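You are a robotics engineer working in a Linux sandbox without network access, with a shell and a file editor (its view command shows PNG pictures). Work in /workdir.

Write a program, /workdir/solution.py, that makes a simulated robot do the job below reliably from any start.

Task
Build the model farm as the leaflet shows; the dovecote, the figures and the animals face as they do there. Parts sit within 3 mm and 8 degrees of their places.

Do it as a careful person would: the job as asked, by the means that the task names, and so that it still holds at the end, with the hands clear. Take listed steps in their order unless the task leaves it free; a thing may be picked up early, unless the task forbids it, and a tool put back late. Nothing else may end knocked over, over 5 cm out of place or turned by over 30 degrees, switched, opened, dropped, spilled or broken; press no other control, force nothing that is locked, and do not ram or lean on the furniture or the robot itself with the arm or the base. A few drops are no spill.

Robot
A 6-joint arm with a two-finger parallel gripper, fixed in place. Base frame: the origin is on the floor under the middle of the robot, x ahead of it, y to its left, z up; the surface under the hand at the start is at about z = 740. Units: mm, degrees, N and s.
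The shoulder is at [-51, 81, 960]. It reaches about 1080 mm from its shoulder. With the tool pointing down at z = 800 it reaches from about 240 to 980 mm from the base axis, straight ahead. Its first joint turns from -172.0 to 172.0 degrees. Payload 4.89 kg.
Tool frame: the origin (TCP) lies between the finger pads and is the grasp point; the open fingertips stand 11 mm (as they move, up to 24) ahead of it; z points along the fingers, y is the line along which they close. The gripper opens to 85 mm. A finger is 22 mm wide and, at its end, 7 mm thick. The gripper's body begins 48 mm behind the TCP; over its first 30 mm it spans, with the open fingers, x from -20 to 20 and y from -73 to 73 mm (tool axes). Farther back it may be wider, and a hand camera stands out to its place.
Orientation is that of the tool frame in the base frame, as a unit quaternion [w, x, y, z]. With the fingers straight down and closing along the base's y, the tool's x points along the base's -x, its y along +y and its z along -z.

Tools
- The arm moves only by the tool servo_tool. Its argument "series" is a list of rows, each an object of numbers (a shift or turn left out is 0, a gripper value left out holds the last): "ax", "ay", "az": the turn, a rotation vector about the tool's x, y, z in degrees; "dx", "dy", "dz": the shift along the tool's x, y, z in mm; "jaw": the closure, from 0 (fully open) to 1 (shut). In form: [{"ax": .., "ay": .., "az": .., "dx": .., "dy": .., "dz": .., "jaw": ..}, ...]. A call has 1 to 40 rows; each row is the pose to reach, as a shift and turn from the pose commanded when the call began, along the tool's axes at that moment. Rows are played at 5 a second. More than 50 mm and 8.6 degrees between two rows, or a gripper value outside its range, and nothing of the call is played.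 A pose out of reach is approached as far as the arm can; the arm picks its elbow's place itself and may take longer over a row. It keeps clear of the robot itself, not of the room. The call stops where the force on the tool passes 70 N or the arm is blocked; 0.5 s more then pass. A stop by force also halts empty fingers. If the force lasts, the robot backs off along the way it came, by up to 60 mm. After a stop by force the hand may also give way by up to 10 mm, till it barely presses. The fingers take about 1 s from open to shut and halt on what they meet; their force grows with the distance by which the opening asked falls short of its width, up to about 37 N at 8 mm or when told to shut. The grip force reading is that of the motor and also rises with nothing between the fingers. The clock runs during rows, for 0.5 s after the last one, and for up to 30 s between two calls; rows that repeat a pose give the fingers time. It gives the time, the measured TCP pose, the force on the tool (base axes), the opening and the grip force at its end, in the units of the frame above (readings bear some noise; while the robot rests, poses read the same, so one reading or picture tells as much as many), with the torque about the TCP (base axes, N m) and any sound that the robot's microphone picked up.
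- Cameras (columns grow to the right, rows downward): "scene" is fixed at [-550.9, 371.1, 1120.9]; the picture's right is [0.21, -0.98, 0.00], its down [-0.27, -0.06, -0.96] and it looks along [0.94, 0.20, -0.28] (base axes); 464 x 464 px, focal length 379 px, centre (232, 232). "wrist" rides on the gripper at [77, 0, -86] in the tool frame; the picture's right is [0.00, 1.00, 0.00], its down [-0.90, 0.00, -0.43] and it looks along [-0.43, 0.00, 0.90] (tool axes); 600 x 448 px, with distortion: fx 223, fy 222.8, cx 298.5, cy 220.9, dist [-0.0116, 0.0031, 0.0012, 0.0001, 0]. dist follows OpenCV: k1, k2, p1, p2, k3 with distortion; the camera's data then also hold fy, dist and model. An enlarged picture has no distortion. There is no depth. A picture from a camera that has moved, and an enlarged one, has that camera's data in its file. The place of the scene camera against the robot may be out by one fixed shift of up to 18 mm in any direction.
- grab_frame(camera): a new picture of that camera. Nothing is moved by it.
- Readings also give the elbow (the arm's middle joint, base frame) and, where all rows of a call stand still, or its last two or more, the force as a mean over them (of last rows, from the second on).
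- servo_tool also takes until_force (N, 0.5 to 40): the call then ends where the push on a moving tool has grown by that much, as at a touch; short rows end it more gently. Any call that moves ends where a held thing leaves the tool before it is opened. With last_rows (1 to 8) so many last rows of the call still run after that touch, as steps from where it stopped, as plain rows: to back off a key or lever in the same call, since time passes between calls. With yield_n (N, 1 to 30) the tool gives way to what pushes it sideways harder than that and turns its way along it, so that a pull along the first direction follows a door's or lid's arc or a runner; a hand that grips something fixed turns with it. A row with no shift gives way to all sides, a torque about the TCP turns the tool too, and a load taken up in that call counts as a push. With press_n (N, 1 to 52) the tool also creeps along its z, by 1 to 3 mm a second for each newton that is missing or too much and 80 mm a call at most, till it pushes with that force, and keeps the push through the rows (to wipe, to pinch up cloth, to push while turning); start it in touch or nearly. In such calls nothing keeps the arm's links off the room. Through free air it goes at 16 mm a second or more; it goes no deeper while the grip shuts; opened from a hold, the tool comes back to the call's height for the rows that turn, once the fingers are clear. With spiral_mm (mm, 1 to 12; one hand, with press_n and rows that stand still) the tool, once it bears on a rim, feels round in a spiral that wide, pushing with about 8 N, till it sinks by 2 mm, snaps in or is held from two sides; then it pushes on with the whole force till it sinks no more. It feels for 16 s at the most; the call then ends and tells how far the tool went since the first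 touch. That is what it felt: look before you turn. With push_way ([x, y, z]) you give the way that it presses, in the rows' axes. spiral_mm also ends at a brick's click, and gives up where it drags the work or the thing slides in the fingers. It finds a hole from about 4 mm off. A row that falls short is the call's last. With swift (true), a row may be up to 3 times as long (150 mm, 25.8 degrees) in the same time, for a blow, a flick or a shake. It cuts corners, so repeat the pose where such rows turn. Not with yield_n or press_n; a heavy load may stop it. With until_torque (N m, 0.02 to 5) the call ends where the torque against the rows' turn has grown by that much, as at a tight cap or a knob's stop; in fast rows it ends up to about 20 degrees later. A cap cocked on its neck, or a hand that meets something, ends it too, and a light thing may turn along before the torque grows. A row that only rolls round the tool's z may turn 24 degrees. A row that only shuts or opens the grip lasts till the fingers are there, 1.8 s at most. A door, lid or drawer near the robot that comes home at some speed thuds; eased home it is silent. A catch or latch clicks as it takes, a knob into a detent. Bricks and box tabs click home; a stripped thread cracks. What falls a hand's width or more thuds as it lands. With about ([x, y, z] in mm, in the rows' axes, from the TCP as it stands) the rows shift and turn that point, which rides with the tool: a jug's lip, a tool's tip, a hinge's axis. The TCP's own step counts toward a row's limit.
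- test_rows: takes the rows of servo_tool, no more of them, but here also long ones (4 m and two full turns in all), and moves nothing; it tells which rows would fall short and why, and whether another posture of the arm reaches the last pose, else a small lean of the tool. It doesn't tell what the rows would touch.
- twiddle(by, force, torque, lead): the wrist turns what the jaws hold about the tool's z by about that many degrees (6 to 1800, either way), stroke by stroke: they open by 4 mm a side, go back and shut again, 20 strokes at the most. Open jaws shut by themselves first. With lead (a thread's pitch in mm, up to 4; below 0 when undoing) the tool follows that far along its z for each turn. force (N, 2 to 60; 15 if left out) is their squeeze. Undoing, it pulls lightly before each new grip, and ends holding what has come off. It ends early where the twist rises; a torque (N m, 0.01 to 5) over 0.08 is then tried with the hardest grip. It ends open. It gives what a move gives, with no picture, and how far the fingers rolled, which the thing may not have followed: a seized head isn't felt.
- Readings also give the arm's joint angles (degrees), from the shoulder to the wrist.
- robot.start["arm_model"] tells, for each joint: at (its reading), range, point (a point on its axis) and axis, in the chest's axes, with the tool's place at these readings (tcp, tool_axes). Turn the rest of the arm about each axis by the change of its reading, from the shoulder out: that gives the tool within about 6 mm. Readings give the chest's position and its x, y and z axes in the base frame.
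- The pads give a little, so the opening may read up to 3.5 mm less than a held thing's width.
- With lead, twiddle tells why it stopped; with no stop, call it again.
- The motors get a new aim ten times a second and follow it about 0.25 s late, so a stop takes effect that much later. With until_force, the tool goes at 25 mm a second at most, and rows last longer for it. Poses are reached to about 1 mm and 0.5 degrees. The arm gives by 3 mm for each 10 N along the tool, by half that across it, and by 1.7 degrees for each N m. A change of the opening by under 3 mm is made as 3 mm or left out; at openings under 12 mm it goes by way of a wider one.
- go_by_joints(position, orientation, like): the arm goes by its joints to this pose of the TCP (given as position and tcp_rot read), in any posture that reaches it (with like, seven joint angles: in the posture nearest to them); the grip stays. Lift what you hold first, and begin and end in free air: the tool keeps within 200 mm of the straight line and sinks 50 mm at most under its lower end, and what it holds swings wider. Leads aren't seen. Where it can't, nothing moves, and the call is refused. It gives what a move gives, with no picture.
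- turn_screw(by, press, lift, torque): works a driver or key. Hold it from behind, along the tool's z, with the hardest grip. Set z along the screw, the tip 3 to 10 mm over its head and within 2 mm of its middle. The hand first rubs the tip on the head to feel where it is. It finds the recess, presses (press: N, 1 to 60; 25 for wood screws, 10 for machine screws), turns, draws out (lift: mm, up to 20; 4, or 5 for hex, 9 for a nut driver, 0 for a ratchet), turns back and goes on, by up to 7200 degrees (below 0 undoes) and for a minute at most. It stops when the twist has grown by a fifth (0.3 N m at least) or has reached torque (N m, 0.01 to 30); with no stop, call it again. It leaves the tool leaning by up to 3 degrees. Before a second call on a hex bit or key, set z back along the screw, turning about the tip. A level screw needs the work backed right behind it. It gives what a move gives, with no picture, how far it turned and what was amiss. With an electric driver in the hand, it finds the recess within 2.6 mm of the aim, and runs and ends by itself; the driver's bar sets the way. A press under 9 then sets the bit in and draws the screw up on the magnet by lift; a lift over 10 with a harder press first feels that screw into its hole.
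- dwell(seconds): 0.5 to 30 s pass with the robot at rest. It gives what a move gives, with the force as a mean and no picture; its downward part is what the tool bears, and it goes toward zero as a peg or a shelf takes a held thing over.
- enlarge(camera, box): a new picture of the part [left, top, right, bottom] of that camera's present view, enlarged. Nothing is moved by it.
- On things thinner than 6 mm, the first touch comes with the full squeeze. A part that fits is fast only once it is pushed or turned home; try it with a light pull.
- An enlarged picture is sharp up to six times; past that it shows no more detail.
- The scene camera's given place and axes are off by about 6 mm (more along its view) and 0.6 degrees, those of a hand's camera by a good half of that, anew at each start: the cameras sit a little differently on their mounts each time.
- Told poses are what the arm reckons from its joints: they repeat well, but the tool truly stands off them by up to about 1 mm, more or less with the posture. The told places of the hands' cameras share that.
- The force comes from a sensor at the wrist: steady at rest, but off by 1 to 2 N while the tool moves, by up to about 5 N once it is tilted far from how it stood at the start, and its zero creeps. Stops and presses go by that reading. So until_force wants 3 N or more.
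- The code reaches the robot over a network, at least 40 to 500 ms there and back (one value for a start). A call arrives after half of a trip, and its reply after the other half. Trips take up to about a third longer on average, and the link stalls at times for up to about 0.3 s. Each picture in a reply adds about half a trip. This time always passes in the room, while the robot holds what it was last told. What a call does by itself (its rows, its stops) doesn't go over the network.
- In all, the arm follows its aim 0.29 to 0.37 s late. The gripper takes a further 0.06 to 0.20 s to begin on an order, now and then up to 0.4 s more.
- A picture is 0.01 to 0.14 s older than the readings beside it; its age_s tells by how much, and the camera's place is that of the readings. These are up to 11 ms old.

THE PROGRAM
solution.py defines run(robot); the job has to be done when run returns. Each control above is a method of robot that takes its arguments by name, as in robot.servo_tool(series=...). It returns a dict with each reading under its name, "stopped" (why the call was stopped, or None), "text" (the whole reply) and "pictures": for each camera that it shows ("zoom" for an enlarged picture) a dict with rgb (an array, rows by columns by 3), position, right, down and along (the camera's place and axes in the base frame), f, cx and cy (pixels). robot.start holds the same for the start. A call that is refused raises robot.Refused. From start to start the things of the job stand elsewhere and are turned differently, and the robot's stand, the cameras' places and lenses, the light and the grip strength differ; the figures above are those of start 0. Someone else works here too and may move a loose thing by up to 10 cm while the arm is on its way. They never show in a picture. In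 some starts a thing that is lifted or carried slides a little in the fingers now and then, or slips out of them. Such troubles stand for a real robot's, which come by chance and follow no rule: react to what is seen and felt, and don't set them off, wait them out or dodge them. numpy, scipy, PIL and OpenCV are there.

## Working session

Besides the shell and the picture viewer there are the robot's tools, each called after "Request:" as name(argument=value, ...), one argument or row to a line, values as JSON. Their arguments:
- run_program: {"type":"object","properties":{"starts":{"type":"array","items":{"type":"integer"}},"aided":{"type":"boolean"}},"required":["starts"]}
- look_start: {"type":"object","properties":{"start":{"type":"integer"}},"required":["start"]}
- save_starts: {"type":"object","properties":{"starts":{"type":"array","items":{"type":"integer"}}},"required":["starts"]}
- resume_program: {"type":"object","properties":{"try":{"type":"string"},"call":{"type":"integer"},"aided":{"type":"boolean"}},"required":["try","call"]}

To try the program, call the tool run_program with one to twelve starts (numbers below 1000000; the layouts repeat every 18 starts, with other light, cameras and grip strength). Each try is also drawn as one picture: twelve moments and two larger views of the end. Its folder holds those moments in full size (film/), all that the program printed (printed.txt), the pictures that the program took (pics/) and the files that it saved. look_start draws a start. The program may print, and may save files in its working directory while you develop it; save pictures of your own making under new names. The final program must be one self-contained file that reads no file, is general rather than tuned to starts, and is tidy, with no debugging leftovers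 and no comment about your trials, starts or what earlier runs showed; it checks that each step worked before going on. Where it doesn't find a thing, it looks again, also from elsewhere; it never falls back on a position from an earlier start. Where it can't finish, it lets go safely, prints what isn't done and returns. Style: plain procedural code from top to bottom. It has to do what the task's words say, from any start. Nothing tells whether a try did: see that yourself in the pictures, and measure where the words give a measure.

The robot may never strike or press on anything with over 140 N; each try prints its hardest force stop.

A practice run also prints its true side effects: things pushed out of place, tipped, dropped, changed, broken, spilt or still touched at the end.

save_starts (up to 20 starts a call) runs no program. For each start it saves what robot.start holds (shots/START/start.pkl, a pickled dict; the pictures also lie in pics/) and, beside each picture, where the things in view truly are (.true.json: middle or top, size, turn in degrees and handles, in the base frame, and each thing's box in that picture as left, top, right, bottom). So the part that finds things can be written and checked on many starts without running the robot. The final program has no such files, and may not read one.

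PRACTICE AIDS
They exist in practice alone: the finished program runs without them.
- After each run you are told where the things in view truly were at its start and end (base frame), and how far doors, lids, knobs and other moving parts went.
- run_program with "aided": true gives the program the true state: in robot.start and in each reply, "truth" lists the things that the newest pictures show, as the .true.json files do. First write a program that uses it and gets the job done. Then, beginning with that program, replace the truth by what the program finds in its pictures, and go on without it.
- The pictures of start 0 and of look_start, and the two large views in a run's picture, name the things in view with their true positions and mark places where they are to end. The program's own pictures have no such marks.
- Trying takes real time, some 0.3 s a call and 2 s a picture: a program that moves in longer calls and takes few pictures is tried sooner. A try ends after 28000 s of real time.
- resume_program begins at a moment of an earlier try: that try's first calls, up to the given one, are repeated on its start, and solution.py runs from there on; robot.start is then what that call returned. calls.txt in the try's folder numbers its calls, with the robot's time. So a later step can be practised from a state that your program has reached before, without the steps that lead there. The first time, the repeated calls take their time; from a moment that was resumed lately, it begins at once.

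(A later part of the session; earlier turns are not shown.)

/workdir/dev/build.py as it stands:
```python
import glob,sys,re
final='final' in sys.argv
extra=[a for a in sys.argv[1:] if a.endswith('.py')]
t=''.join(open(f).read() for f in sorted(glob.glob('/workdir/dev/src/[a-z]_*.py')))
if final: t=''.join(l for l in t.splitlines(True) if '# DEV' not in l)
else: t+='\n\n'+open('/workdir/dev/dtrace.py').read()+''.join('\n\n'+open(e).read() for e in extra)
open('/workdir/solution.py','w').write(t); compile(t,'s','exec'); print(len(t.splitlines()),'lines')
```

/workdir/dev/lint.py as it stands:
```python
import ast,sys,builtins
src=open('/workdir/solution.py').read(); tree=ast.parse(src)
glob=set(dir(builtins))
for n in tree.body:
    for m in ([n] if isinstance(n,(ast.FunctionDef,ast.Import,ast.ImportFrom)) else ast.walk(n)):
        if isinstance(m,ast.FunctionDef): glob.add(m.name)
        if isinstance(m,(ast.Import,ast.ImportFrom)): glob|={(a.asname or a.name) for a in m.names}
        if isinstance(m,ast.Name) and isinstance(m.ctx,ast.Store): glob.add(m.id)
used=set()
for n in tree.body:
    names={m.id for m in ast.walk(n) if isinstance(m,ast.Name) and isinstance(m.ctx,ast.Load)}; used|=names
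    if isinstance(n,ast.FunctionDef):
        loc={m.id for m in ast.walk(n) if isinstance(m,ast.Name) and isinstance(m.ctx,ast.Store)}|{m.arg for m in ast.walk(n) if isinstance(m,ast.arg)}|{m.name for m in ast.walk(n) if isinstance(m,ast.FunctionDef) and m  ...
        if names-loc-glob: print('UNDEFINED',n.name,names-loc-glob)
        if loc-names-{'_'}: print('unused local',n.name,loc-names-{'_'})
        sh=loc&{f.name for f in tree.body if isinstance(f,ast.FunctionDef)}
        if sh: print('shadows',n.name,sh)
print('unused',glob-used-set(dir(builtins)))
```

```bash
cd /workdir/dev; cp -r src src_030; python build.py final; grep -n "DEV\|trace\|INJECT\|open(" ../solution.py; wc -l ../solution.py; python lint.py; sed -n 1,420p ../solution.py
```

```text
2102 lines
2102 ../solution.py
unused {'run'}
"""Builds the model farm of the leaflet.

All parts and the furniture are known as sets of convex pieces. The hand camera is calibrated on the green base plate,
the parts are found by fitting their shapes to pictures, and each is then gripped, stood up if it lies, led into its
socket under the camera's eye and checked there.

Lengths are in mm, angles in degrees, poses are 4 x 4 matrices. Unless told otherwise they are in the farm's frame:
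the origin lies on the work board under the middle of the base plate, x runs to the right, y towards the leaflet.
"""
import functools
import itertools
from types import SimpleNamespace

import cv2
import numpy as np
from scipy import ndimage
from scipy.optimize import least_squares
from scipy.spatial import ConvexHull
from scipy.spatial.distance import cdist
from scipy.spatial.transform import Rotation

RANDOM = np.random.default_rng(0)
X, Y, Z = np.eye(3)


# ---------------------------------------------------------------------------------------------------------- geometry

def unit(v):
    v = np.asarray(v, float)
    return v / np.maximum(np.linalg.norm(v, axis=-1, keepdims=True), 1e-9)


def pose(place=(0, 0, 0), axes=np.eye(3)):
    T = np.eye(4)
    T[:3, :3], T[:3, 3] = axes, place
    return T


def matrices(vectors):
    return Rotation.from_rotvec(vectors, degrees=True).as_matrix()


def turn(axis, degrees):
    return pose(axes=matrices(np.asarray(axis) * degrees))


def inverse(T):
    return pose(-T[:3, :3].T @ T[:3, 3], T[:3, :3].T)


def apply(T, points):
    return np.asarray(points, float) @ T[:3, :3].T + T[:3, 3]


def nudge(step):
    """The pose for a shift (step[:3]) and a rotation vector (step[3:6])."""
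    return pose(step[:3], matrices(step[3:6]))


def turn_vector(T):
    return Rotation.from_matrix(T[:3, :3]).as_rotvec(degrees=True)


def angle(a, b):
    return float(np.degrees(np.arccos(np.clip(unit(a) @ unit(b), -1, 1))))


def turn_onto(a, b):
    """The shortest turn that takes direction a to direction b."""
    axis = np.cross(a, b)
    if np.linalg.norm(axis) < 1e-6:
        axis = np.cross(a, X if abs(a[0]) < 0.9 else Y)
    return turn(unit(axis), angle(a, b))


def hull(material, points):
    return material, np.array(points, float)


def box(material, size, foot=(0, 0, 0)):
    """A box whose bottom has its middle at foot."""
    return hull(material, np.array(list(itertools.product((-.5, .5), (-.5, .5), (0, 1)))) * size + foot)


def lathe(material, profile, at=(0, 0, 0), sides=16):
    """A round piece about an upright axis; profile lists (radius, height)."""
    around = np.arange(sides) * 2 * np.pi / sides
    return hull(material, np.array([(r * np.cos(a), r * np.sin(a), z) for r, z in profile for a in around]) + at)


def rod(material, a, b, radius):
    way = np.subtract(b, a)
    points = lathe(material, [(radius, 0), (radius, np.linalg.norm(way))], sides=12)[1]
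    return hull(material, apply(turn_onto(Z, unit(way)), points) + a)


def egg(material, middle, radii, dip=0):
    """An ellipsoid whose x axis dips by so many degrees."""
    profile = [(np.sin(a), np.cos(a)) for a in np.linspace(0, np.pi, 9)]
    points = lathe(material, profile, sides=12)[1][:, ::-1] * radii
    return hull(material, apply(turn(Y, dip), points) + middle)


def gable(material, length, width, eaves, ridge):
    return prism(material, length / 2, [(-width / 2, eaves), (width / 2, eaves), (0, ridge)])


def arch(material, x, y, width, bottom, top):
    r = width / 2
    profile = [(-r, bottom), (r, bottom)] + [(r * np.cos(a), top - r + r * np.sin(a)) for a in np.linspace(0, np.pi, 7)]
    return hull(material, [(x + dx, y + dy, z) for dx, z in profile for dy in (-.2, .5)])


def opening(material, size, at):
    """A hole in a level face, drawn as a thin patch. One size makes it round."""
    if np.isscalar(size):
        return lathe(material, [(size / 2, -.08), (size / 2, .08)], at)
    return box(material, (*size, .16), np.subtract(at, (0, 0, .08)))


def prism(material, half_depth, profile):
    """A piece of even depth along x; profile lists (y, z)."""
    return hull(material, [(x, y, z) for x in (-half_depth, half_depth) for y, z in profile])


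def solid(pieces):
    """Convex pieces as bounding planes, for tests of rays and points."""
    hulls = [ConvexHull(points) for _, points in pieces]
    planes = [h.equations[np.unique(h.equations.round(4), axis=0, return_index=True)[1]] for h in hulls]
    corners = [h.points[h.vertices] for h in hulls]
    every = np.vstack(corners)
    middle = (every.min(0) + every.max(0)) / 2
    return SimpleNamespace(hulls=hulls, planes=np.vstack(planes), first=np.cumsum([0] + [len(p) for p in planes[:-1]]),
                           corners=corners, every=every, middle=middle,
                           radius=np.linalg.norm(every - middle, axis=1).max())


def gaps(shape, points):
    """About how far each point lies outside each piece; below zero it is inside."""
    return np.maximum.reduceat(points @ shape.planes[:, :3].T + shape.planes[:, 3], shape.first, axis=1)


def hidden(shape, points, eye, swell=-.15):
    """Which points the shape, grown by swell, hides from the eye. All is in the shape's frame."""
    start = points @ shape.planes[:, :3].T + shape.planes[:, 3] - swell
    rate = (eye - points) @ shape.planes[:, :3].T
    share = -start / np.where(np.abs(rate) < 1e-9, 1e-9, rate)
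    enter = np.maximum.reduceat(np.where(rate <= -1e-9, share, 0), shape.first, axis=1)
    leave = np.minimum.reduceat(np.where(rate > -1e-9, share, 1), shape.first, axis=1)
    return (np.maximum(enter, 0) < np.minimum(leave, 1)).any(1)


def edge_samples(h, spacing):
    """Rows of a point, the edge's direction and the normals of its two faces, along the edges of a convex hull."""
    normals, rows = h.equations[:, :3], []
    for face, corner in itertools.product(range(len(h.simplices)), range(3)):
        other = h.neighbors[face, corner]
        a, b = h.points[np.delete(h.simplices[face], corner)]
        length = np.linalg.norm(b - a)
        if other > face and normals[face] @ normals[other] < .9999 and length > .8:
            count = max(1, int(length / spacing))
            rows += [(*(a + (b - a) * (k + .5) / count), *(b - a) / length, *normals[face], *normals[other])
                     for k in range(count)]
    return np.array(rows)


def face_samples(h, area):
    """Rows of a point and its normal, one for so much area of a convex hull's surface."""
    triangles = h.points[h.simplices]
    areas = np.linalg.norm(np.cross(triangles[:, 1] - triangles[:, 0], triangles[:, 2] - triangles[:, 0]), axis=1)
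    count = max(1, round(h.area / area))
    faces = np.searchsorted(np.cumsum(areas) / areas.sum(), (np.arange(count) + .5) / count)
    points = np.einsum("ni,nij->nj", RANDOM.dirichlet((1, 1, 1), count), triangles[faces])
    return np.hstack([points, h.equations[faces, :3]])


def bare_samples(shape, samples):
    """Joins the pieces' samples in random order, leaving out buried ones; the first column numbers the piece."""
    rows = RANDOM.permutation(np.vstack([np.insert(rows, 0, index, axis=1) for index, rows in enumerate(samples)]))
    outside = gaps(shape, rows[:, 1:4])
    outside[np.arange(len(rows)), rows[:, 0].astype(int)] = 1
    return rows[outside.min(1) > .02]


def model(pieces, spacing=1.5, area=2.):
    """A solid with samples of its edges (rim) and its surface (skin). Wide roofs, whose edges are ribbed, get few."""
    shape = solid(pieces)
    materials = np.array([material for material, _ in pieces])
    holes = np.array([np.ptp(points[:, 2]) < .2 for _, points in pieces])
    ribbed = (materials != WOOD) & [np.ptp(points[:, 1]) > 100 for _, points in pieces]
    rim = bare_samples(shape, [edge_samples(h, spacing * (4 if few else 1)) for h, few in zip(shape.hulls, ribbed)])
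    rim[holes[rim[:, 0].astype(int)]] *= [1] * 7 + [-1, -1, 1] * 2  # the walls of a hole face inwards
    shape.rim = SimpleNamespace(piece=rim[:, 0], at=rim[:, 1:4], way=rim[:, 4:7], left=rim[:, 7:10],
                                right=rim[:, 10:13], sharp=(rim[:, 7:10] * rim[:, 10:13]).sum(1) < .8)
    skin = bare_samples(shape, [face_samples(h, area) for h in shape.hulls])
    shape.skin = SimpleNamespace(piece=skin[:, 0], material=materials[skin[:, 0].astype(int)], at=skin[:, 1:4],
                                 normal=skin[:, 4:7])
    return shape


def trimmed(shape, keep):
    """The shape with only some of its rim samples."""
    rim = SimpleNamespace(**{name: rows[keep] for name, rows in vars(shape.rim).items()})
    return SimpleNamespace(**{**vars(shape), "rim": rim})


# ------------------------------------------------------------------------------------------------------------ shapes

(OCHRE, WALNUT, TILE, STONE, RECESS, BRASS, LEAF, MOSS, GREY, WHITE, BLACK, BLUE, RED, CLOAK, STRAW, LILAC,
 GRASS, WOOD) = range(18)
TABLE, TRAY_TOP, SOCKET_FLOOR, PLATE_TOP = -12, 9, 10, 20
TABLE_HEIGHT = 740  # above the floor


def long_wall():
    return [box(OCHRE, (130, 12, 75))]


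def short_wall():
    pieces = [box(OCHRE, (12, 38, 75))]
    for side in (-1, 1):
        pieces += [box(BLACK, (.8, 12, 18.4), (side * 6.1, 0, 36.9))]
        pieces += [box(BLUE, (1.0, 7.2, 20.2), (side * 5.8, y, 36.3)) for y in (-9.5, 9.5)]
    return pieces


def post():
    return [box(WALNUT, (14, 14, 63)), lathe(STRAW, [(3.1, 62), (3.0, 70.6), (1.9, 73)])]


def beam():
    return [box(WALNUT, (140, 18, 12))] + [opening(BLACK, 7, (x, 0, z)) for x in (-59, 59) for z in (0, 12)]


def barn_roof():
    return [box(WALNUT, (104, 56, 7)), box(WALNUT, (150, 106, 3.9), (0, 0, 7.4)), gable(TILE, 150, 106, 10.5, 33.4),
            box(OCHRE, (18, 18, 30), (0, 0, 24)), opening(BLACK, (12.0, 12.0), (0, 0, 54))]


def dovecote_foot():
    return [box(STONE, (48, 48, 60)), opening(RECESS, (32.9, 33.1), (0, 0, 60)), arch(BLUE, 0, -24, 18.2, 10.4, 43.9)]


def dovecote_loft():
    return ([box(STONE, (32, 32, 9)), box(STONE, (48, 48, 42), (0, 0, 8)), opening(RECESS, (33, 33), (0, 0, 50)),
             box(LEAF, (42, 1, 5.3), (0, -23.9, 16.6))] + [arch(BLACK, x, -24, 8, 23.5, 36) for x in (-13, 0, 13)])


def dovecote_roof():
    slopes = np.vstack([box(TILE, (56, 56, 10.5), (0, 0, 8.5))[1], box(TILE, (16, 16, 1), (0, 0, 34.1))[1]])
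    return [box(TILE, (32, 32, 9)), hull(TILE, slopes), box(TILE, (16, 16, 13), (0, 0, 34)),
            opening(BLACK, 7.2, (0, 0, 47))]


def finial():
    return [lathe(BRASS, [(2.1, 0), (2.7, 1), (3.0, 13)]), lathe(BRASS, [(7, 12.0), (7, 22.1), (2.5, 25.5)]),
            egg(BRASS, (0, 0, 29.0), (4.4, 4.5, 4.4)), lathe(BRASS, [(1.7, 31), (.5, 42)], sides=12)]


def well():
    return ([box(STONE, (38, 38, 32)), opening(BLACK, 16.1, (0, 0, 32))]
            + [opening(BLACK, 5.8, (x, 0, 32)) for x in (-13.9, 14.0)])


def canopy():
    return ([lathe(BLACK, [(1.5, 0), (2.2, 1.5), (2.2, 42)], (x, 0, 0), 12) for x in (-14.0, 14.0)]
            + [rod(WALNUT, (-13, 0, 31.3), (13, 0, 31.2), 2.7), box(WALNUT, (37.1, 16.8, 9), (0, 0, 40.6)),
               gable(TILE, 40, 22, 49.4, 57)])


def cypress():
    return [box(WALNUT, (16, 16, 12.3)),
            lathe(LEAF, [(7.4, 11.3), (11.0, 20), (12.6, 32), (12.4, 50), (10.1, 70), (6.8, 90), (.8, 110)], sides=12)]


def donkey():
    pieces = [box(MOSS, (48, 18, 11.7)), egg(GREY, (-1.8, 0, 36.8), (19.4, 8.6, 8.5)),
              rod(GREY, (11.8, 0, 39.9), (18.3, 0, 50.2), 4.2), egg(BLACK, (22.8, 0, 49.9), (7.1, 4.2, 4.3), 20)]
    for side in (-1, 1):
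        pieces += [rod(GREY, (x, side * 4.2, 9), (x, side * 3.9, 32), 2.0) for x in (-14.1, 9.7)]
        pieces += [rod(BLACK, (18.3, side * 2, 52), (17.3, side * 3.5, 60.1), 1.3)]
    return pieces


def sheep():
    pieces = [box(MOSS, (32, 18, 12.2)), egg(WHITE, (-2.1, 0, 29.0), (12.9, 8.6, 8.5)),
              rod(WHITE, (7.0, 0, 31), (11.8, 0, 37.8), 4.1), egg(BLACK, (15.0, 0, 37.7), (7.2, 4.3, 4.3), 20)]
    for side in (-1, 1):
        pieces += [rod(BLACK, (x, side * 4.0, 11), (x, side * 4.1, 25), 2.1) for x in (-9.8, 6.5)]
        pieces += [rod(BLACK, (12.0, side * 2, 40.3), (11, side * 6.7, 41), 1.3)]
    return pieces


def figure(dress, hat, extras):
    pieces = [box(MOSS, (22, 22, 12.0)), lathe(dress, [(10.5, 11), (8.5, 46.0), (4.0, 52.0)]),
              egg(STRAW, (0, 0, 56.5), (5.5, 5.5, 5.5)), lathe(hat, [(9.5, 61.0), (9.5, 62.5)]),
              lathe(hat, [(5.0, 62), (4.6, 68.0)])]
    for side in (-1, 1):
        pieces += [rod(dress, (side * 8.0, 0, 47.5), (side * 10.6, -2.0, 37.5), 2.5),
                   rod(dress, (side * 10.6, -2.0, 37.5), (side * 4.5, -8.5, 34.0), 2.3)]
    return pieces + extras


def shepherd():
    return figure(CLOAK, BLACK, [rod(STRAW, (7.1, -10.8, 11), (6.9, -10.6, 64), 1)])


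def flower_seller():
    apron = [(x, y + dy, z) for x in (-5.6, 5.5) for y, z in ((-10.7, 13.4), (-10.9, 33)) for dy in (0, 2)]
    lavender = [(x, y, z) for w, z in ((0.9, 30), (6.4, 47)) for x in (-w, w) for y in (-12.0, -10)]
    return figure(RED, STRAW, [hull(OCHRE, apron), hull(LILAC, lavender)])


def hen_keeper():
    hen = [egg(STRAW, (0, -8.8, 39.8), (5.1, 4.0, 6.3)), box(RED, (8.0, 1.8, 4.0), (0, -9.1, 47.1))]
    return figure(WHITE, BLUE, hen)


def bulk(build):
    """What the fingers feel of a part; for the finely shaped ones it is plainer than their looks."""
    pieces = build()
    if build in (donkey, sheep):
        half, top = (24, 56) if build is donkey else (16, 42)
        profile = [(-.8 * half, 12), (-.8 * half, top * .84), (half - 7, top), (half, top), (half + 5, top * .89),
                   (half + 5, top * .79), (.7 * half, 12)]
        return [pieces[0], hull(GREY, [(x, y, z) for x, z in profile for y in (-8.5, 8.5)])]
    if build is canopy:
        return pieces[:2] + [prism(TILE, 20, [(-11, 42), (11, 42), (-11, 49), (11, 49), (0, 57)])]
    if build in FIGURES:
        return [pieces[0], lathe(WHITE, [(10.4, 12), (9.6, 46)], sides=10), lathe(WHITE, [(7, 45), (7, 67)])]
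    if build is cypress:
        return [pieces[0], lathe(LEAF, [(8, 12), (12.4, 30), (12.4, 48.5), (8.1, 82), (.4, 110)], sides=12)]
    if build is finial:
        return [pieces[0], lathe(BRASS, [(7.6, 12), (7.6, 22)], sides=8), lathe(BRASS, [(1.9, 21), (1.7, 42)])]
    return pieces[:1] if build is short_wall else pieces


FIGURES = (shepherd, flower_seller, hen_keeper)

# The plate's sockets: x, y and their size.
SOCKETS = [(-75, 70, 131, 13), (-134, 39, 13, 39), (-16, 39, 13, 39), (-134, -3, 15, 15), (-16, -3, 15, 15),
           (-75, 25, 49, 19), (50, -48, 39, 39), (80, 45, 49, 49), (27, 62, 17, 17), (132, 55, 17, 17),
           (-73, -60, 33, 19), (-127, -58, 23, 23), (-15, -58, 23, 23), (115, -52, 23, 23)]


def slab(material, *spans):
    return hull(material, list(itertools.product(*spans)))


def plate():
    return ([slab(GRASS, (-160, 150), (-88, 88), (SOCKET_FLOOR, PLATE_TOP))]
            + [opening(BLACK, size, (x, y, PLATE_TOP)) for x, y, *size in SOCKETS])


def furniture():
    """The table, the work board, the plate, the two trays and the two holders."""
    return [slab(WOOD, (-570, 560), (-254, 550), (-40, TABLE)), slab(WOOD, (-425, 415), (-209, 119), (TABLE, 0)),
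            slab(WOOD, (-160, 150), (-88, 88), (0, PLATE_TOP)), slab(WOOD, (-410, -185), (-25, 112), (0, TRAY_TOP)),
            slab(WOOD, (185, 403), (-90, 112), (0, TRAY_TOP)), slab(WOOD, (350, 410), (-155, -125), (0, 24)),
            slab(WOOD, (80, 110), (-180, -150), (0, 12))]


def leaflet(width):
    """The room for the leaflet on its stand, from the middle of its lower edge."""
    return [hull(WHITE, [(x, y, z) for x in (-width / 2, width / 2) for y, z in ((1, 0), (123, 285), (330, 0))])]


def finger_tip(gap):
    """How far the fingertips stand ahead of the TCP."""
    return np.sqrt(57.5 ** 2 - (gap / 2 - 5.7) ** 2) - 33.2


@functools.cache
def hand(gap):
    """The hand in the tool's frame, opened by gap. cloud samples all of it; front is what its camera can see of it."""
    h, t = gap / 2, finger_tip(gap)
    elbow = 62 + gap * .14
    sides = [(11, [(h, t), (h + 7.3, t), (h, t - 38), (h + 7.3, t - 38)]),
             (12, [(h + 7, t - 7), (h + 13, t - 7), (h + 32, t - 46), (h + 32, t - 56), (h + 1, t - 50),
                   (h + 1, t - 38)]),
             (19.5, [(h + 1, t - 39), (h + 14, t - 39), (h + 14, t - 48), (h + 1, t - 50), (7, -75), (20, -80)]),
             (14, [(h + 20, t - 46), (h + 32, t - 46), (elbow, -62), (elbow, -100), (20, -100)])]
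    pieces = [prism(BLACK, depth, np.multiply(profile, (side, 1))) for depth, profile in sides for side in (-1, 1)]
    pieces += [prism(BLACK, 20, [(-16, -48), (16, -48), (42, -78), (-42, -78)]), lathe(BLACK, [(38, -78), (40, -190)]),
               box(BLACK, (35, 28, 52), (-37.5, 0, -112)), box(BLACK, (42, 14, 33), (55, 0, -125)),
               hull(BLACK, [(x, y, z) for y in (-14, 14) for x, z in ((64, -76), (87, -62), (98, -88), (73, -106))])]
    shape = solid(pieces)
    shape.front = solid(pieces[:10])
    edges = bare_samples(shape, [edge_samples(h, 4) for h in shape.hulls])
    faces = bare_samples(shape, [face_samples(h, 30) for h in shape.hulls])
    points = np.vstack([edges[:, 1:4], faces[faces[:, 6] > -.7, 1:4]])
    coarse = np.where(points[:, 2:] > t - 25, points // 4, points // 9 + 100)
    points = np.vstack([shape.every, points[np.unique(coarse, axis=0, return_index=True)[1]]])
    shape.cloud = np.vstack([points[points[:, 2] > -130], lathe(BLACK, [(45, z) for z in (-145, -165, -190)])[1],
                             lathe(BLACK, [(r, z) for r in (70, 110, 150) for z in (-195, -290)], sides=12)[1]])
    return shape


# ------------------------------------------------------------------------------------------------------------- kinds

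# For each shape: how many turns about its upright axis look alike, how deep it goes into its place, and the slots
# that the trays have for it.
KINDS = {long_wall: (2, 10, [(-275, 80)]), short_wall: (2, 10, [(-389.5, 80), (-389.5, 5)]),
         post: (4, 10, [(-325, 10), (-275, 10)]), donkey: (1, 10, [(-220, 10)]), beam: (2, 10, []),
         barn_roof: (2, 7, []), well: (2, 10, [(300, 65)]), dovecote_foot: (1, 10, [(220, 65)]), canopy: (2, 14, []),
         dovecote_loft: (1, 8, []), dovecote_roof: (4, 8, []), finial: (8, 12, []),
         cypress: (4, 10, [(375, 80), (375, 10)]), sheep: (1, 10, [(325, -70)]), shepherd: (1, 10, [(210, -20)]),
         flower_seller: (1, 10, [(265, -20)]), hen_keeper: (1, 10, [(320, -10)])}

# The leaflet's steps in their order: the shape, its place and the shapes that it is lined up with, if not the plate.
STEPS = [(short_wall, (-134, 39, 10), []), (short_wall, (-16, 39, 10), []), (long_wall, (-75, 70, 10), []),
         (post, (-134, -3, 10), []), (post, (-16, -3, 10), []), (donkey, (-75, 25, 10), []),
         (beam, (-75, -3, 73), [post]), (barn_roof, (-75, 35, 78), []),
         (well, (50, -48, 10), []), (dovecote_foot, (80, 45, 10), []),
         (canopy, (50, -48, 28), [well]), (dovecote_loft, (80, 45, 62), [dovecote_foot]),
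         (dovecote_roof, (80, 45, 104), [dovecote_loft]), (finial, (80, 45, 139), [dovecote_roof]),
         (cypress, (27, 62, 10), []), (cypress, (132, 55, 10), []), (sheep, (-73, -60, 10), []),
         (shepherd, (-127, -58, 10), []), (flower_seller, (-15, -58, 10), []), (hen_keeper, (115, -52, 10), [])]

SIGHTS = unit([p for p in itertools.product(range(-2, 3), repeat=3) if 2 in np.abs(p)])
```

```bash
sed -n 421,860p /workdir/solution.py
```

```text
SPOTS = 200


def resting_faces(shape, centre, tipping):
    """The directions that can point down with the shape at rest, even if it is tipped by so many degrees."""
    planes = ConvexHull(shape.every - centre).equations
    faces = []
    for normal in planes[np.argsort(-planes[:, 3]), :3]:
        rays = apply(turn_onto(Z, normal), [apply(turn(Z, a) @ turn(X, tipping), Z) for a in range(0, 360, 45)])
        exits = planes[(rays @ planes[:, :3].T / -planes[:, 3]).argmax(1), :3]
        if (exits @ normal > .9995).all() and all(face @ normal < .99 for face in faces):
            faces.append(normal)
    return faces


def edges_seen(shape, eye):
    chosen = facing_edges(shape, eye)[0][:2 * SPOTS]
    return chosen[~hidden(shape, shape.rim.at[chosen], eye, -.05)]


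def make_kind(build):
    folds, depth, slots = KINDS[build]
    shape, body = model(build()), model(bulk(build))
    if build is beam:  # its long edges look like those of any dark seam, so its ends count for more
        shape = trimmed(shape, (np.abs(shape.rim.at[:, 0]) > 50) | (RANDOM.random(len(shape.rim.at)) < .35))
    middles = [(c.min(0) + c.mean(0) * 2 + c.max(0)) / 4 for c in body.corners]
    centre = np.average(middles, 0, [h.area for h in body.hulls])
    spots, normals = shape.skin.at[:SPOTS], shape.skin.normal[:SPOTS]
    showing = np.array([np.maximum(normals @ way, 0) * ~hidden(shape, spots, 500 * way, -.05) for way in SIGHTS])
    lines = np.array([np.resize(edges_seen(shape, 500 * way), SPOTS) for way in SIGHTS])
    alike = [turn(Z, 360 * k / folds) for k in range(folds)]
    if build in (beam, long_wall):
        alike += [T @ pose(2 * shape.middle) @ turn(X, 180) for T in alike]
    play = [turn(X, lean) for lean in ((0, -3.5, 3.5, -7, 7) if build is canopy else (0,))]  # loose in its holes
    rests = resting_faces(body, centre, 4)
    if build is dovecote_roof:  # too flat to be set upright from its side, but let go at a slant it rights itself
        rests += [apply(turn(axis, 30), -Z) for axis in (X, -X, Y, -Y)]
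    corners = body.every[ConvexHull(body.every).vertices]
    carved = build in (donkey, sheep, cypress, *FIGURES)
    true = trimmed(shape, (shape.rim.piece == 0) | (RANDOM.random(len(shape.rim.at)) < (.15 if carved else 1)))
    marks = cdist(shape.rim.at * (-1, -1, 1), shape.rim.at).min(1) > 1.2
    return SimpleNamespace(build=build, name=build.__name__.replace("_", " "), shape=shape, body=body, true=true,
                           marks=marks, centre=centre, alike=alike, depth=depth, slots=slots, lines=lines,
                           showing=showing.astype(np.float32), corners=corners, play=play, grips=None,
                           cloud=np.vstack([corners, body.rim.at[:250], body.skin.at[:150]]),
                           lies=[-Z] + resting_faces(body, centre, 0), rests=rests)


def make_parts(lawn):
    """One record for each part and one for each place; places are in the order of the steps."""
    kinds = {build: make_kind(build) for build in KINDS}
    parts = [SimpleNamespace(kind=kinds[build], pose=None, last=None, hint=None, failed=[]) for build, _, _ in STEPS]
    places = []
    for build, at, bearers in STEPS:
        pieces = [(material, points + spot) for other, spot, _ in STEPS if other in bearers
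                  for material, points in other()]
        near = np.linalg.norm((lawn.rim.at - at)[:, :2], axis=1) < 130
        seat = model(pieces, 1., 1e4) if bearers else trimmed(lawn, near)
        places.append(SimpleNamespace(kind=kinds[build], pose=pose(at), bearers=bearers, seat=seat, tries=0))
    return parts, places


# ---------------------------------------------------------------------------------------------------------- pictures

def make_view(picture):
    """A picture with its camera's pose as told (base frame); place_view() puts it into the farm's frame.

    light holds the picture without its gamma: blur does not shift the edges in that.
    """
    rgb = np.ascontiguousarray(picture["rgb"], np.uint8)
    axes = Rotation.from_matrix(np.array([picture["right"], picture["down"], picture["along"]]).T).as_matrix()
    return SimpleNamespace(told=pose(picture["position"], axes), told_f=picture["f"],
                           centre=np.array([picture["cx"], picture["cy"]]) - .5,
                           rgb=rgb, light=(rgb / np.float32(255)) ** 2.2, edges=None, size=np.array(rgb.shape[1::-1]))


def place_view(view, farm, mount):
    """farm is the farm's pose in the base frame; mount is the camera's error: shift, turn and zoom in percent."""
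    view.pose = inverse(farm) @ view.told @ nudge(mount)
    view.eye, view.f = view.pose[:3, 3], view.told_f * (1 + mount[6] / 100)
    return view


def project(view, points):
    local = (points - view.eye) @ view.pose[:3, :3]
    return view.centre + view.f * local[..., :2] / np.maximum(local[..., 2:], 1)


def in_frame(view, pixels, margin=1):
    return ((pixels >= margin) & (pixels <= view.size - 1 - margin)).all(-1)


def sample(image, pixels):
    """The image's values at an array of pixels, rows by columns by 2."""
    pixels = np.clip(pixels, -9, 9999).astype(np.float32)
    return cv2.remap(image, pixels[..., 0], pixels[..., 1], cv2.INTER_LINEAR, borderMode=cv2.BORDER_REPLICATE)


def in_sight(view, points, others):
    """Which points lie in the picture and behind none of the others, given as (shape, pose, swell)."""
    clear = in_frame(view, project(view, points), 3)
    if not clear.any():
        return clear
    middle = points.mean(0)
    extent = np.linalg.norm(points - middle, axis=1).max()
    way = view.eye - middle
    for shape, T, swell in others:
        offset = apply(T, shape.middle) - middle
        aside = offset - way * np.clip(offset @ way / (way @ way), 0, 1)
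        if np.linalg.norm(aside) < shape.radius + extent + 3 and clear.any():
            back = inverse(T)
            clear[clear] = ~hidden(shape, apply(back, points[clear]), apply(back, view.eye), swell)
    return clear


def facing_edges(shape, eye):
    """The numbers of the rim samples that make an edge for this eye, and which of all samples are contours."""
    rim = shape.rim
    left, right = (rim.left * (eye - rim.at)).sum(1), (rim.right * (eye - rim.at)).sum(1)
    return np.flatnonzero((left * right < 0) | (rim.sharp & (left > 0))), left * right < 0


def outline(shape, T, view, others, most=500):
    """The numbers of the rim samples that should show as edges, and which of these are contours."""
    chosen, contour = facing_edges(shape, apply(inverse(T), view.eye))
    chosen = chosen[:most][in_sight(view, apply(T, shape.rim.at[chosen[:most]]), [(shape, T, -.05)] + others)]
    return chosen, contour[chosen]


def edge_frames(view, points, ways):
    """For points on edges: their pixels, the edges' normals in the picture and the pixels per mm."""
    pixels = project(view, points)
    along = unit(project(view, points + ways * .1) - pixels)
    return pixels, along[:, ::-1] * (1, -1), view.f / ((points - view.eye) @ view.pose[:3, 2])


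def find_edges(view, pixels, normals, reach):
    """Looks across each expected edge, up to reach pixels; gives the offset and the contrast of the edge found."""
    steps = np.arange(-np.ceil(reach) - 3, np.ceil(reach) + 3.1, .5)
    line = pixels[:, None] + normals[:, None] * steps[:, None]
    sideways = normals[:, None, ::-1] * (1.5, -1.5)
    light = np.mean([sample(view.light, line + k * sideways) for k in (-1, 0, 1)], axis=0)
    colours = light ** (1 / 2.2)
    slope, contrast = (np.linalg.norm(ndimage.gaussian_filter1d(profile, 1.6, axis=1, order=1, mode="nearest"), axis=2)
                       for profile in (light, colours))
    contrast = 2 * contrast[:, 1:-1] / (colours.mean((1, 2))[:, None] + .1)
    before, here, after = slope[:, :-2], slope[:, 1:-1], slope[:, 2:]
    peaks = (here >= before) & (here > after) & (np.abs(steps[1:-1]) <= reach + .5)
    merit = peaks * np.sqrt(contrast) * np.exp(-(steps[1:-1] / reach) ** 2)
    best = np.arange(len(pixels)), merit.argmax(1)
    curve = np.minimum(before[best] - 2 * here[best] + after[best], -1e-9)
    offset = steps[1:-1][best[1]] + np.clip(.25 * (before[best] - after[best]) / curve, -.25, .25)
    return offset, contrast[best] * peaks[best]


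def fit_pose(shape, T, views, others, reaches=(2, 1.5, 1, .7, .5), slack=None, around=None):
    """Moves a shape till its edges lie on those in the views. Gives its pose and each view's share of matched edges.

    reaches are the search ranges of the rounds in mm. slack says how far the shape is expected to lie from T, as
    shifts and turns along the axes of the pose around.
    """
    around = pose(apply(T, shape.middle)) if around is None else around
    slack = np.array((10, 10, 10, 20, 20, 20) if slack is None else slack, float)
    start, step, shares = inverse(around) @ T, np.zeros(6), []
    for reach in reaches:
        rates, misses, weights, shares = [], [], [], []
        for view in views:
            chosen, contour = outline(shape, T, view, others + view.hand)
            if len(chosen) < 8:
                shares.append(np.nan)
                continue
            points = apply(T, shape.rim.at[chosen])
            pixels, normals, scale = edge_frames(view, points, shape.rim.way[chosen] @ T[:3, :3].T)
            offset, contrast = find_edges(view, pixels, normals, max(1.5, reach * scale.mean()))
            moved = [around @ nudge(step + .01 * e) @ start for e in np.eye(6)]
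            rates.append(np.array([((project(view, apply(M, shape.rim.at[chosen])) - pixels) * normals).sum(1) * 100
                                   for M in moved]).T / scale[:, None])
            misses.append(offset / scale)
            trust = np.clip(contrast / .06 - .15, 0, 1)
            weight = np.where(contour, 1, .5) * np.minimum(1, scale.mean() / 3)
            weights.append(trust * weight)
            hit = np.abs(offset) < np.maximum(1, .45 * scale)
            shares.append(float(np.average(hit * np.minimum(1, trust * 3), weights=weight)))
        if not rates:
            break
        rates, misses, weights = np.vstack(rates), np.concatenate(misses), np.concatenate(weights)
        change = np.zeros(6)
        for width in (reach, .6 * reach, .4 * reach, .35 * reach):
            w = weights / (1 + ((misses - rates @ change) / width) ** 2) ** 2
            change = np.linalg.solve(rates.T @ (rates * w[:, None]) + np.diag(slack ** -2.),
                                     rates.T @ (w * misses) - step / slack ** 2)
        step = step + change
        T = around @ nudge(step) @ start
    return T, np.array(shares)


def mean_share(shares, unseen=.5):
    """The mean over the views that showed the shape, or a stand-in if none did."""
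    return np.nanmean(shares) if np.isfinite(shares).any() else unseen


# ----------------------------------------------------------------------------------------------------------- heights

MAP_CORNER, MAP_SIZE = np.array([-800, -400]), (850, 1600)
MARGINS = (1, 3, 7)


def raise_heights(heights, shape, T):
    """Enters a shape's upper side into a height map of 1 mm cells."""
    planes = shape.planes @ inverse(T)
    for corners, faces in zip(shape.corners, np.split(planes, shape.first[1:])):
        corners = apply(T, corners)[:, :2] - MAP_CORNER
        x0, y0 = np.maximum(corners.min(0), 0).astype(int)
        x1, y1 = np.clip(corners.max(0) + 2, 0, MAP_SIZE[::-1]).astype(int)
        x, y = np.arange(x0, x1) + MAP_CORNER[0], np.arange(y0, y1)[:, None] + MAP_CORNER[1]
        top, bottom = np.full((len(y), len(x)), 1e4), np.full((len(y), len(x)), -1e4)
        for a, b, c, d in faces:
            if c > -1e-4:
                top = np.minimum(top, (.2 * np.hypot(a, b) - d - a * x - b * y) / max(c, 1e-4))
            else:
                bottom = np.maximum(bottom, (.2 * np.hypot(a, b) - d - a * x - b * y) / c)
        patch = heights[y0:y1, x0:x1]
        patch[:] = np.where(top >= bottom, np.maximum(patch, top), patch)
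    return heights


def map_heights(job, without=None):
    """Maps the furniture and all known parts but one, as they are and widened by each of the margins."""
    job.heights = job.ground.copy()
    for part in job.parts:
        if part is not without and part.pose is not None:
            raise_heights(job.heights, part.kind.body, part.pose)
    job.wide = [cv2.dilate(job.heights, cv2.getStructuringElement(cv2.MORPH_ELLIPSE, (2 * m + 1, 2 * m + 1)))
                for m in MARGINS]


def cells(points):
    column = np.clip((points[..., 0] + (.5 - MAP_CORNER[0])).astype(np.int32), 0, MAP_SIZE[1] - 1)
    return np.clip((points[..., 1] + (.5 - MAP_CORNER[1])).astype(np.int32), 0, MAP_SIZE[0] - 1) * MAP_SIZE[1] + column


def spread(poses, points):
    """The points as each of the poses places them."""
    poses = poses.astype(np.float32)
    return points.astype(np.float32) @ poses[:, :3, :3].swapaxes(1, 2) + poses[:, None, :3, 3]


def headroom(maps, poses, cloud):
    """For each map and pose: how high the cloud stays above the map."""
    room = [np.zeros((len(maps), 0))]
    for first in range(0, len(poses), 100):
        points = spread(poses[first:first + 100], cloud)
        where = cells(points)
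        room.append([(points[..., 2] - heights.take(where)).min(1) for heights in maps])
    return np.hstack(room)


# --------------------------------------------------------------------------------------------------------------- arm

def posture(job, tools):
    """How the arm stands for tool poses: the angles of its first two joints and its last one, the fifth joint's axis,
    the span from shoulder to wrist and the wrist's distance from the robot's column."""
    tools = job.farm @ tools
    x, z = tools[..., :3, 0], tools[..., :3, 2]
    wrist = tools[..., :3, 3] - 242 * z - job.shoulder
    radius = np.hypot(wrist[..., 0], wrist[..., 1])
    swing = np.arctan2(wrist[..., 1], wrist[..., 0]) - np.arcsin(np.minimum(1, 133.9 / radius))
    across = np.stack([-np.sin(swing), np.cos(swing), 0 * swing], -1)
    axis = unit(np.cross(across, z))
    ahead, up = ((wrist + 100 * axis) * np.cross(across, Z)).sum(-1), (wrist + 100 * axis)[..., 2]
    span = np.hypot(ahead, up)
    tilt = np.arctan2(ahead, up) - np.arccos(np.clip((425 ** 2 + span ** 2 - 392 ** 2) / (2 * 425 * span), -1, 1))
    roll = np.arctan2((np.cross(axis, x) * z).sum(-1), (axis * x).sum(-1))
    return SimpleNamespace(swing=np.degrees(swing), tilt=np.degrees(tilt), roll=np.degrees(roll),
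                           axis=axis @ job.farm[:3, :3], span=span, radius=radius)


def leeway(job, tools):
    """About how far each tool pose lies within the arm's reach: the joints' ranges bound it, and the robot's body."""
    arm = posture(job, tools)
    body = np.interp(arm.swing, (16, 24, 30, 36, 50, 72, 110), (-90, -38, -24, -17, -13, -12, 2))
    return np.min([812 - arm.span, arm.span - 195, arm.radius - 215, 2 * (173 - np.abs(arm.roll)),
                   6 * (arm.tilt - body)], 0)


def raised(T, height):
    return pose((0, 0, height)) @ T


def glide(job, start, end, stride=45., bow=0):
    """Poses from start to end: the tool tilts the short way, the last joint turns evenly and the TCP goes straight, or
    in a bow away from the robot."""
    rolls = posture(job, np.array([start, end])).roll
    outward = unit(((start + end)[:3, 3] / 2 - apply(inverse(job.farm), job.shoulder)) * (1, 1, 0))
    count = max(1, int(np.ceil((np.linalg.norm(end[:3, 3] - start[:3, 3]) + 4 * abs(bow)) / stride)))
    while True:
        shares = np.linspace(0, 1, count + 1)
        poses = start + (end - start) * shares[:, None, None]
        poses[:, :3, 3] += bow * (1 - np.abs(2 * shares - 1) ** 3)[:, None] * outward
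        z = poses[:, :3, 2] = unit(poses[:, :3, 2])
        axis, roll = posture(job, poses).axis, np.radians(np.interp(shares, (0, 1), rolls))[:, None]
        poses[:, :3, 0] = axis * np.cos(roll) + np.cross(z, axis) * np.sin(roll)
        poses[:, :3, 1] = np.cross(z, poses[:, :3, 0])
        turns = Rotation.from_matrix(poses[:-1, :3, :3].swapaxes(1, 2) @ poses[1:, :3, :3]).magnitude()
        if np.degrees(turns.max()) < 8 or count > 300:
            return list(poses[1:])
        count += 1


def read(job, reply):
    job.told = pose(reply["position"], Rotation.from_quat(reply["tcp_rot"], scalar_first=True).as_matrix())
    job.tool = inverse(job.farm) @ job.told
    job.gap = reply["grip_width"]
    job.force = np.array(reply.get("mean force", reply["contact_force"])) @ job.farm[:3, :3]


def move(job, poses, gap=None, **options):
    """Leads the tool through the poses and tells whether it got to the last.

    Rows count from the commanded pose, which is not told; job.aim reckons it and is drawn towards the readings.
    """
    for first in range(0, len(poses), 36):
        series = []
        for T in poses[first:first + 36]:
            step = inverse(job.aim) @ T
            numbers = np.r_[step[:3, 3], turn_vector(step)].round(3).tolist()
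            row = dict(zip(("dx", "dy", "dz", "ax", "ay", "az"), numbers))
            series.append(row if gap is None else dict(row, jaw=float(np.clip(1 - gap / 85, 0, 1))))
        try:
            reply = job.robot.servo_tool(series=series, **options)
        except job.robot.Refused:
            job.aim = job.tool
            return False
        read(job, reply)
        off = inverse(T) @ job.tool
        far = np.linalg.norm(off[:3, 3])
        job.aim = job.tool if reply["stopped"] or far > 1.6 else T @ nudge(np.r_[off[:3, 3], turn_vector(off)] / 4)
        if reply["stopped"] or far > 6:
            return False
    return True


def go(job, target, gap=None, stride=45., **options):
    """Goes straight to a pose and comes to rest there."""
    return move(job, glide(job, job.tool, target, stride) + [target] * 2, gap, **options)


def set_jaw(job, gap):
    reply = job.robot.servo_tool(series=[{"jaw": float(np.clip(1 - gap / 85, 0, 1))}] * 3)
    read(job, reply)


def feel(job, way, steps, force=4):
    """Moves the tool along a direction in such steps till it meets something. Tells whether it did."""
    poses = [pose(way * length) @ job.aim for length in np.cumsum(steps)]
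    return not move(job, poses + poses[-1:], until_force=force)


def clear_of_all(job, tool, gap):
    """The tool's pose, raised till the hand clears everything however far it is shut."""
    cloud = np.vstack([hand(round(gap * share)).cloud for share in (0, .5, 1)])
    return raised(tool, max(0, 9 - headroom(job.wide[1:2], tool[None], cloud)[0, 0]))


def route(job, target, cloud, bow):
    """Poses that lead up, over everything in the cloud's way and down to the target."""
    line = np.array([job.tool] + glide(job, job.tool, target, 11, bow))
    levels = ndimage.maximum_filter1d(line[:, 2, 3] - headroom(job.wide[-1:], line, cloud)[0] + 18, 13)
    levels = np.maximum(levels, line[:, 2, 3])
    line[:, 2, 3] = np.minimum(np.maximum.accumulate(levels), np.maximum.accumulate(levels[::-1])[::-1])
    poses = glide(job, job.tool, line[0], 30) + [line[0]] * 2 if line[0, 2, 3] > job.tool[2, 3] else []
    stops = np.r_[0:len(line) - 1:4, len(line) - 1]
    poses += [T for start, end in zip(line[stops], line[stops[1:]]) for T in glide(job, start, end, 48)]
    poses += [line[-1]] * 2
    return poses + (glide(job, line[-1], target, 25) + [target] * 2 if line[-1, 2, 3] > target[2, 3] else [])


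def travel(job, target, gap=None, load=np.zeros((0, 3))):
    """Goes to the target by the route that keeps within reach best. load is a cloud of what the hand holds."""
    cloud = np.vstack([hand(round(job.gap)).cloud, hand(round(job.gap if gap is None else gap)).cloud, load])
    routes = []
    for bow in (0, 60, -60, 120, -120, 200):
        poses = route(job, target, cloud, bow)
        routes.append((np.sum(np.minimum(leeway(job, np.array(poses)), 0) ** 2), poses))
        if routes[-1][0] == 0:
            break
    return move(job, min(routes, key=lambda entry: entry[0])[1], gap)


# ------------------------------------------------------------------------------------------------------------ camera

def snap(job, points):
    """An enlarged picture from the hand's camera that just holds the points."""
    camera = job.tool @ job.camera @ nudge(job.mount)
    local = apply(inverse(camera), points)
    pixels = np.clip(job.lens.centre + job.lens.told_f * local[:, :2] / np.maximum(local[:, 2:], 1), 0, job.lens.size)
    half = min(max(50, *np.ptp(pixels, axis=0) * (.5, .67) + 3), job.lens.size[0] / 2 - 3) * np.array([1, .747])
    middle = np.clip((pixels.min(0) + pixels.max(0)) / 2, half, job.lens.size - half)
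    reply = job.robot.enlarge(camera="wrist", box=np.r_[middle - half, middle + half].astype(int).tolist())
    view = place_view(make_view(reply["pictures"]["zoom"]), job.farm, job.mount)
    view.tool, view.hand = job.told, [(hand(round(job.gap)).front, job.tool, 1)]
    return view


def cube(middle, half):
    return np.array(list(itertools.product((-1, 1), repeat=3))) * half + middle


def viewpoint(job, target, azimuth, slant, standoff, side=None):
    """A tool pose, high above all loose parts, from which the camera sees the target about as wished. The azimuth
    tells where the camera stands, seen from the target; side tells where it should lie, seen from the tool."""
    leans = [np.eye(4)] + [turn(apply(turn(Z, a), X), lean) for lean in (14, 28, 40) for a in range(0, 360, 30)]
    axes = np.array([lean @ turn(Z, yaw) @ turn(X, 180) for lean in leans for yaw in range(0, 360, 20)])
    rays = unit([(x, y, 1) for x in (-.45, 0, .45) for y in (-.27, -.5)]) @ job.camera[:3, :3].T
    offsets = np.array([job.camera[:3, 3] + ray * standoff * k for ray in rays for k in (1, 1.15, 1.35)])
    tools = np.repeat(axes[:, None], len(offsets), 1)
    tools[..., :3, 3] = target - spread(axes, offsets)
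    tools = tools.reshape(-1, 4, 4)
    tools = tools[(leeway(job, tools) > 12) & (posture(job, tools).tilt > -14) & (tools[:, 2, 3] > 150)]
    sight = (tools @ job.camera)[:, :3, 3] - target
    wish = apply(turn(Z, azimuth) @ turn(Y, slant), Z)
    seconds = np.maximum(np.linalg.norm(tools[:, :3, 3] - job.tool[:3, 3], axis=1) / 220,
                         np.abs(posture(job, tools).roll - posture(job, job.tool).roll) / 40)
    cost = (np.linalg.norm(unit(sight) - wish, axis=1) * 8 + np.linalg.norm(sight, axis=1) / standoff * 4
            + (1 + tools[:, 2, 2]) * 3 + seconds * .4)
    if side is not None:
        cost -= tools[:, :3, 0] @ apply(turn(Z, side), X) * 8
    tools = tools[np.argsort(cost)[:400]]
    clear = headroom(job.wide[-1:], tools, hand(85).cloud[::3])[0] > 40
    return tools[clear.argmax()] if clear.any() else None


def look(job, middle, half, azimuth, slant, standoff, side=None):
    """Takes the camera to a viewpoint and pictures a box. Gives a list of one view, or of none."""
    tool = viewpoint(job, middle, azimuth, slant, standoff, side)
    if tool is None:
        return []
    if not travel(job, tool):
        read(job, job.robot.dwell(seconds=1))
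    return [snap(job, cube(middle, half))]
```

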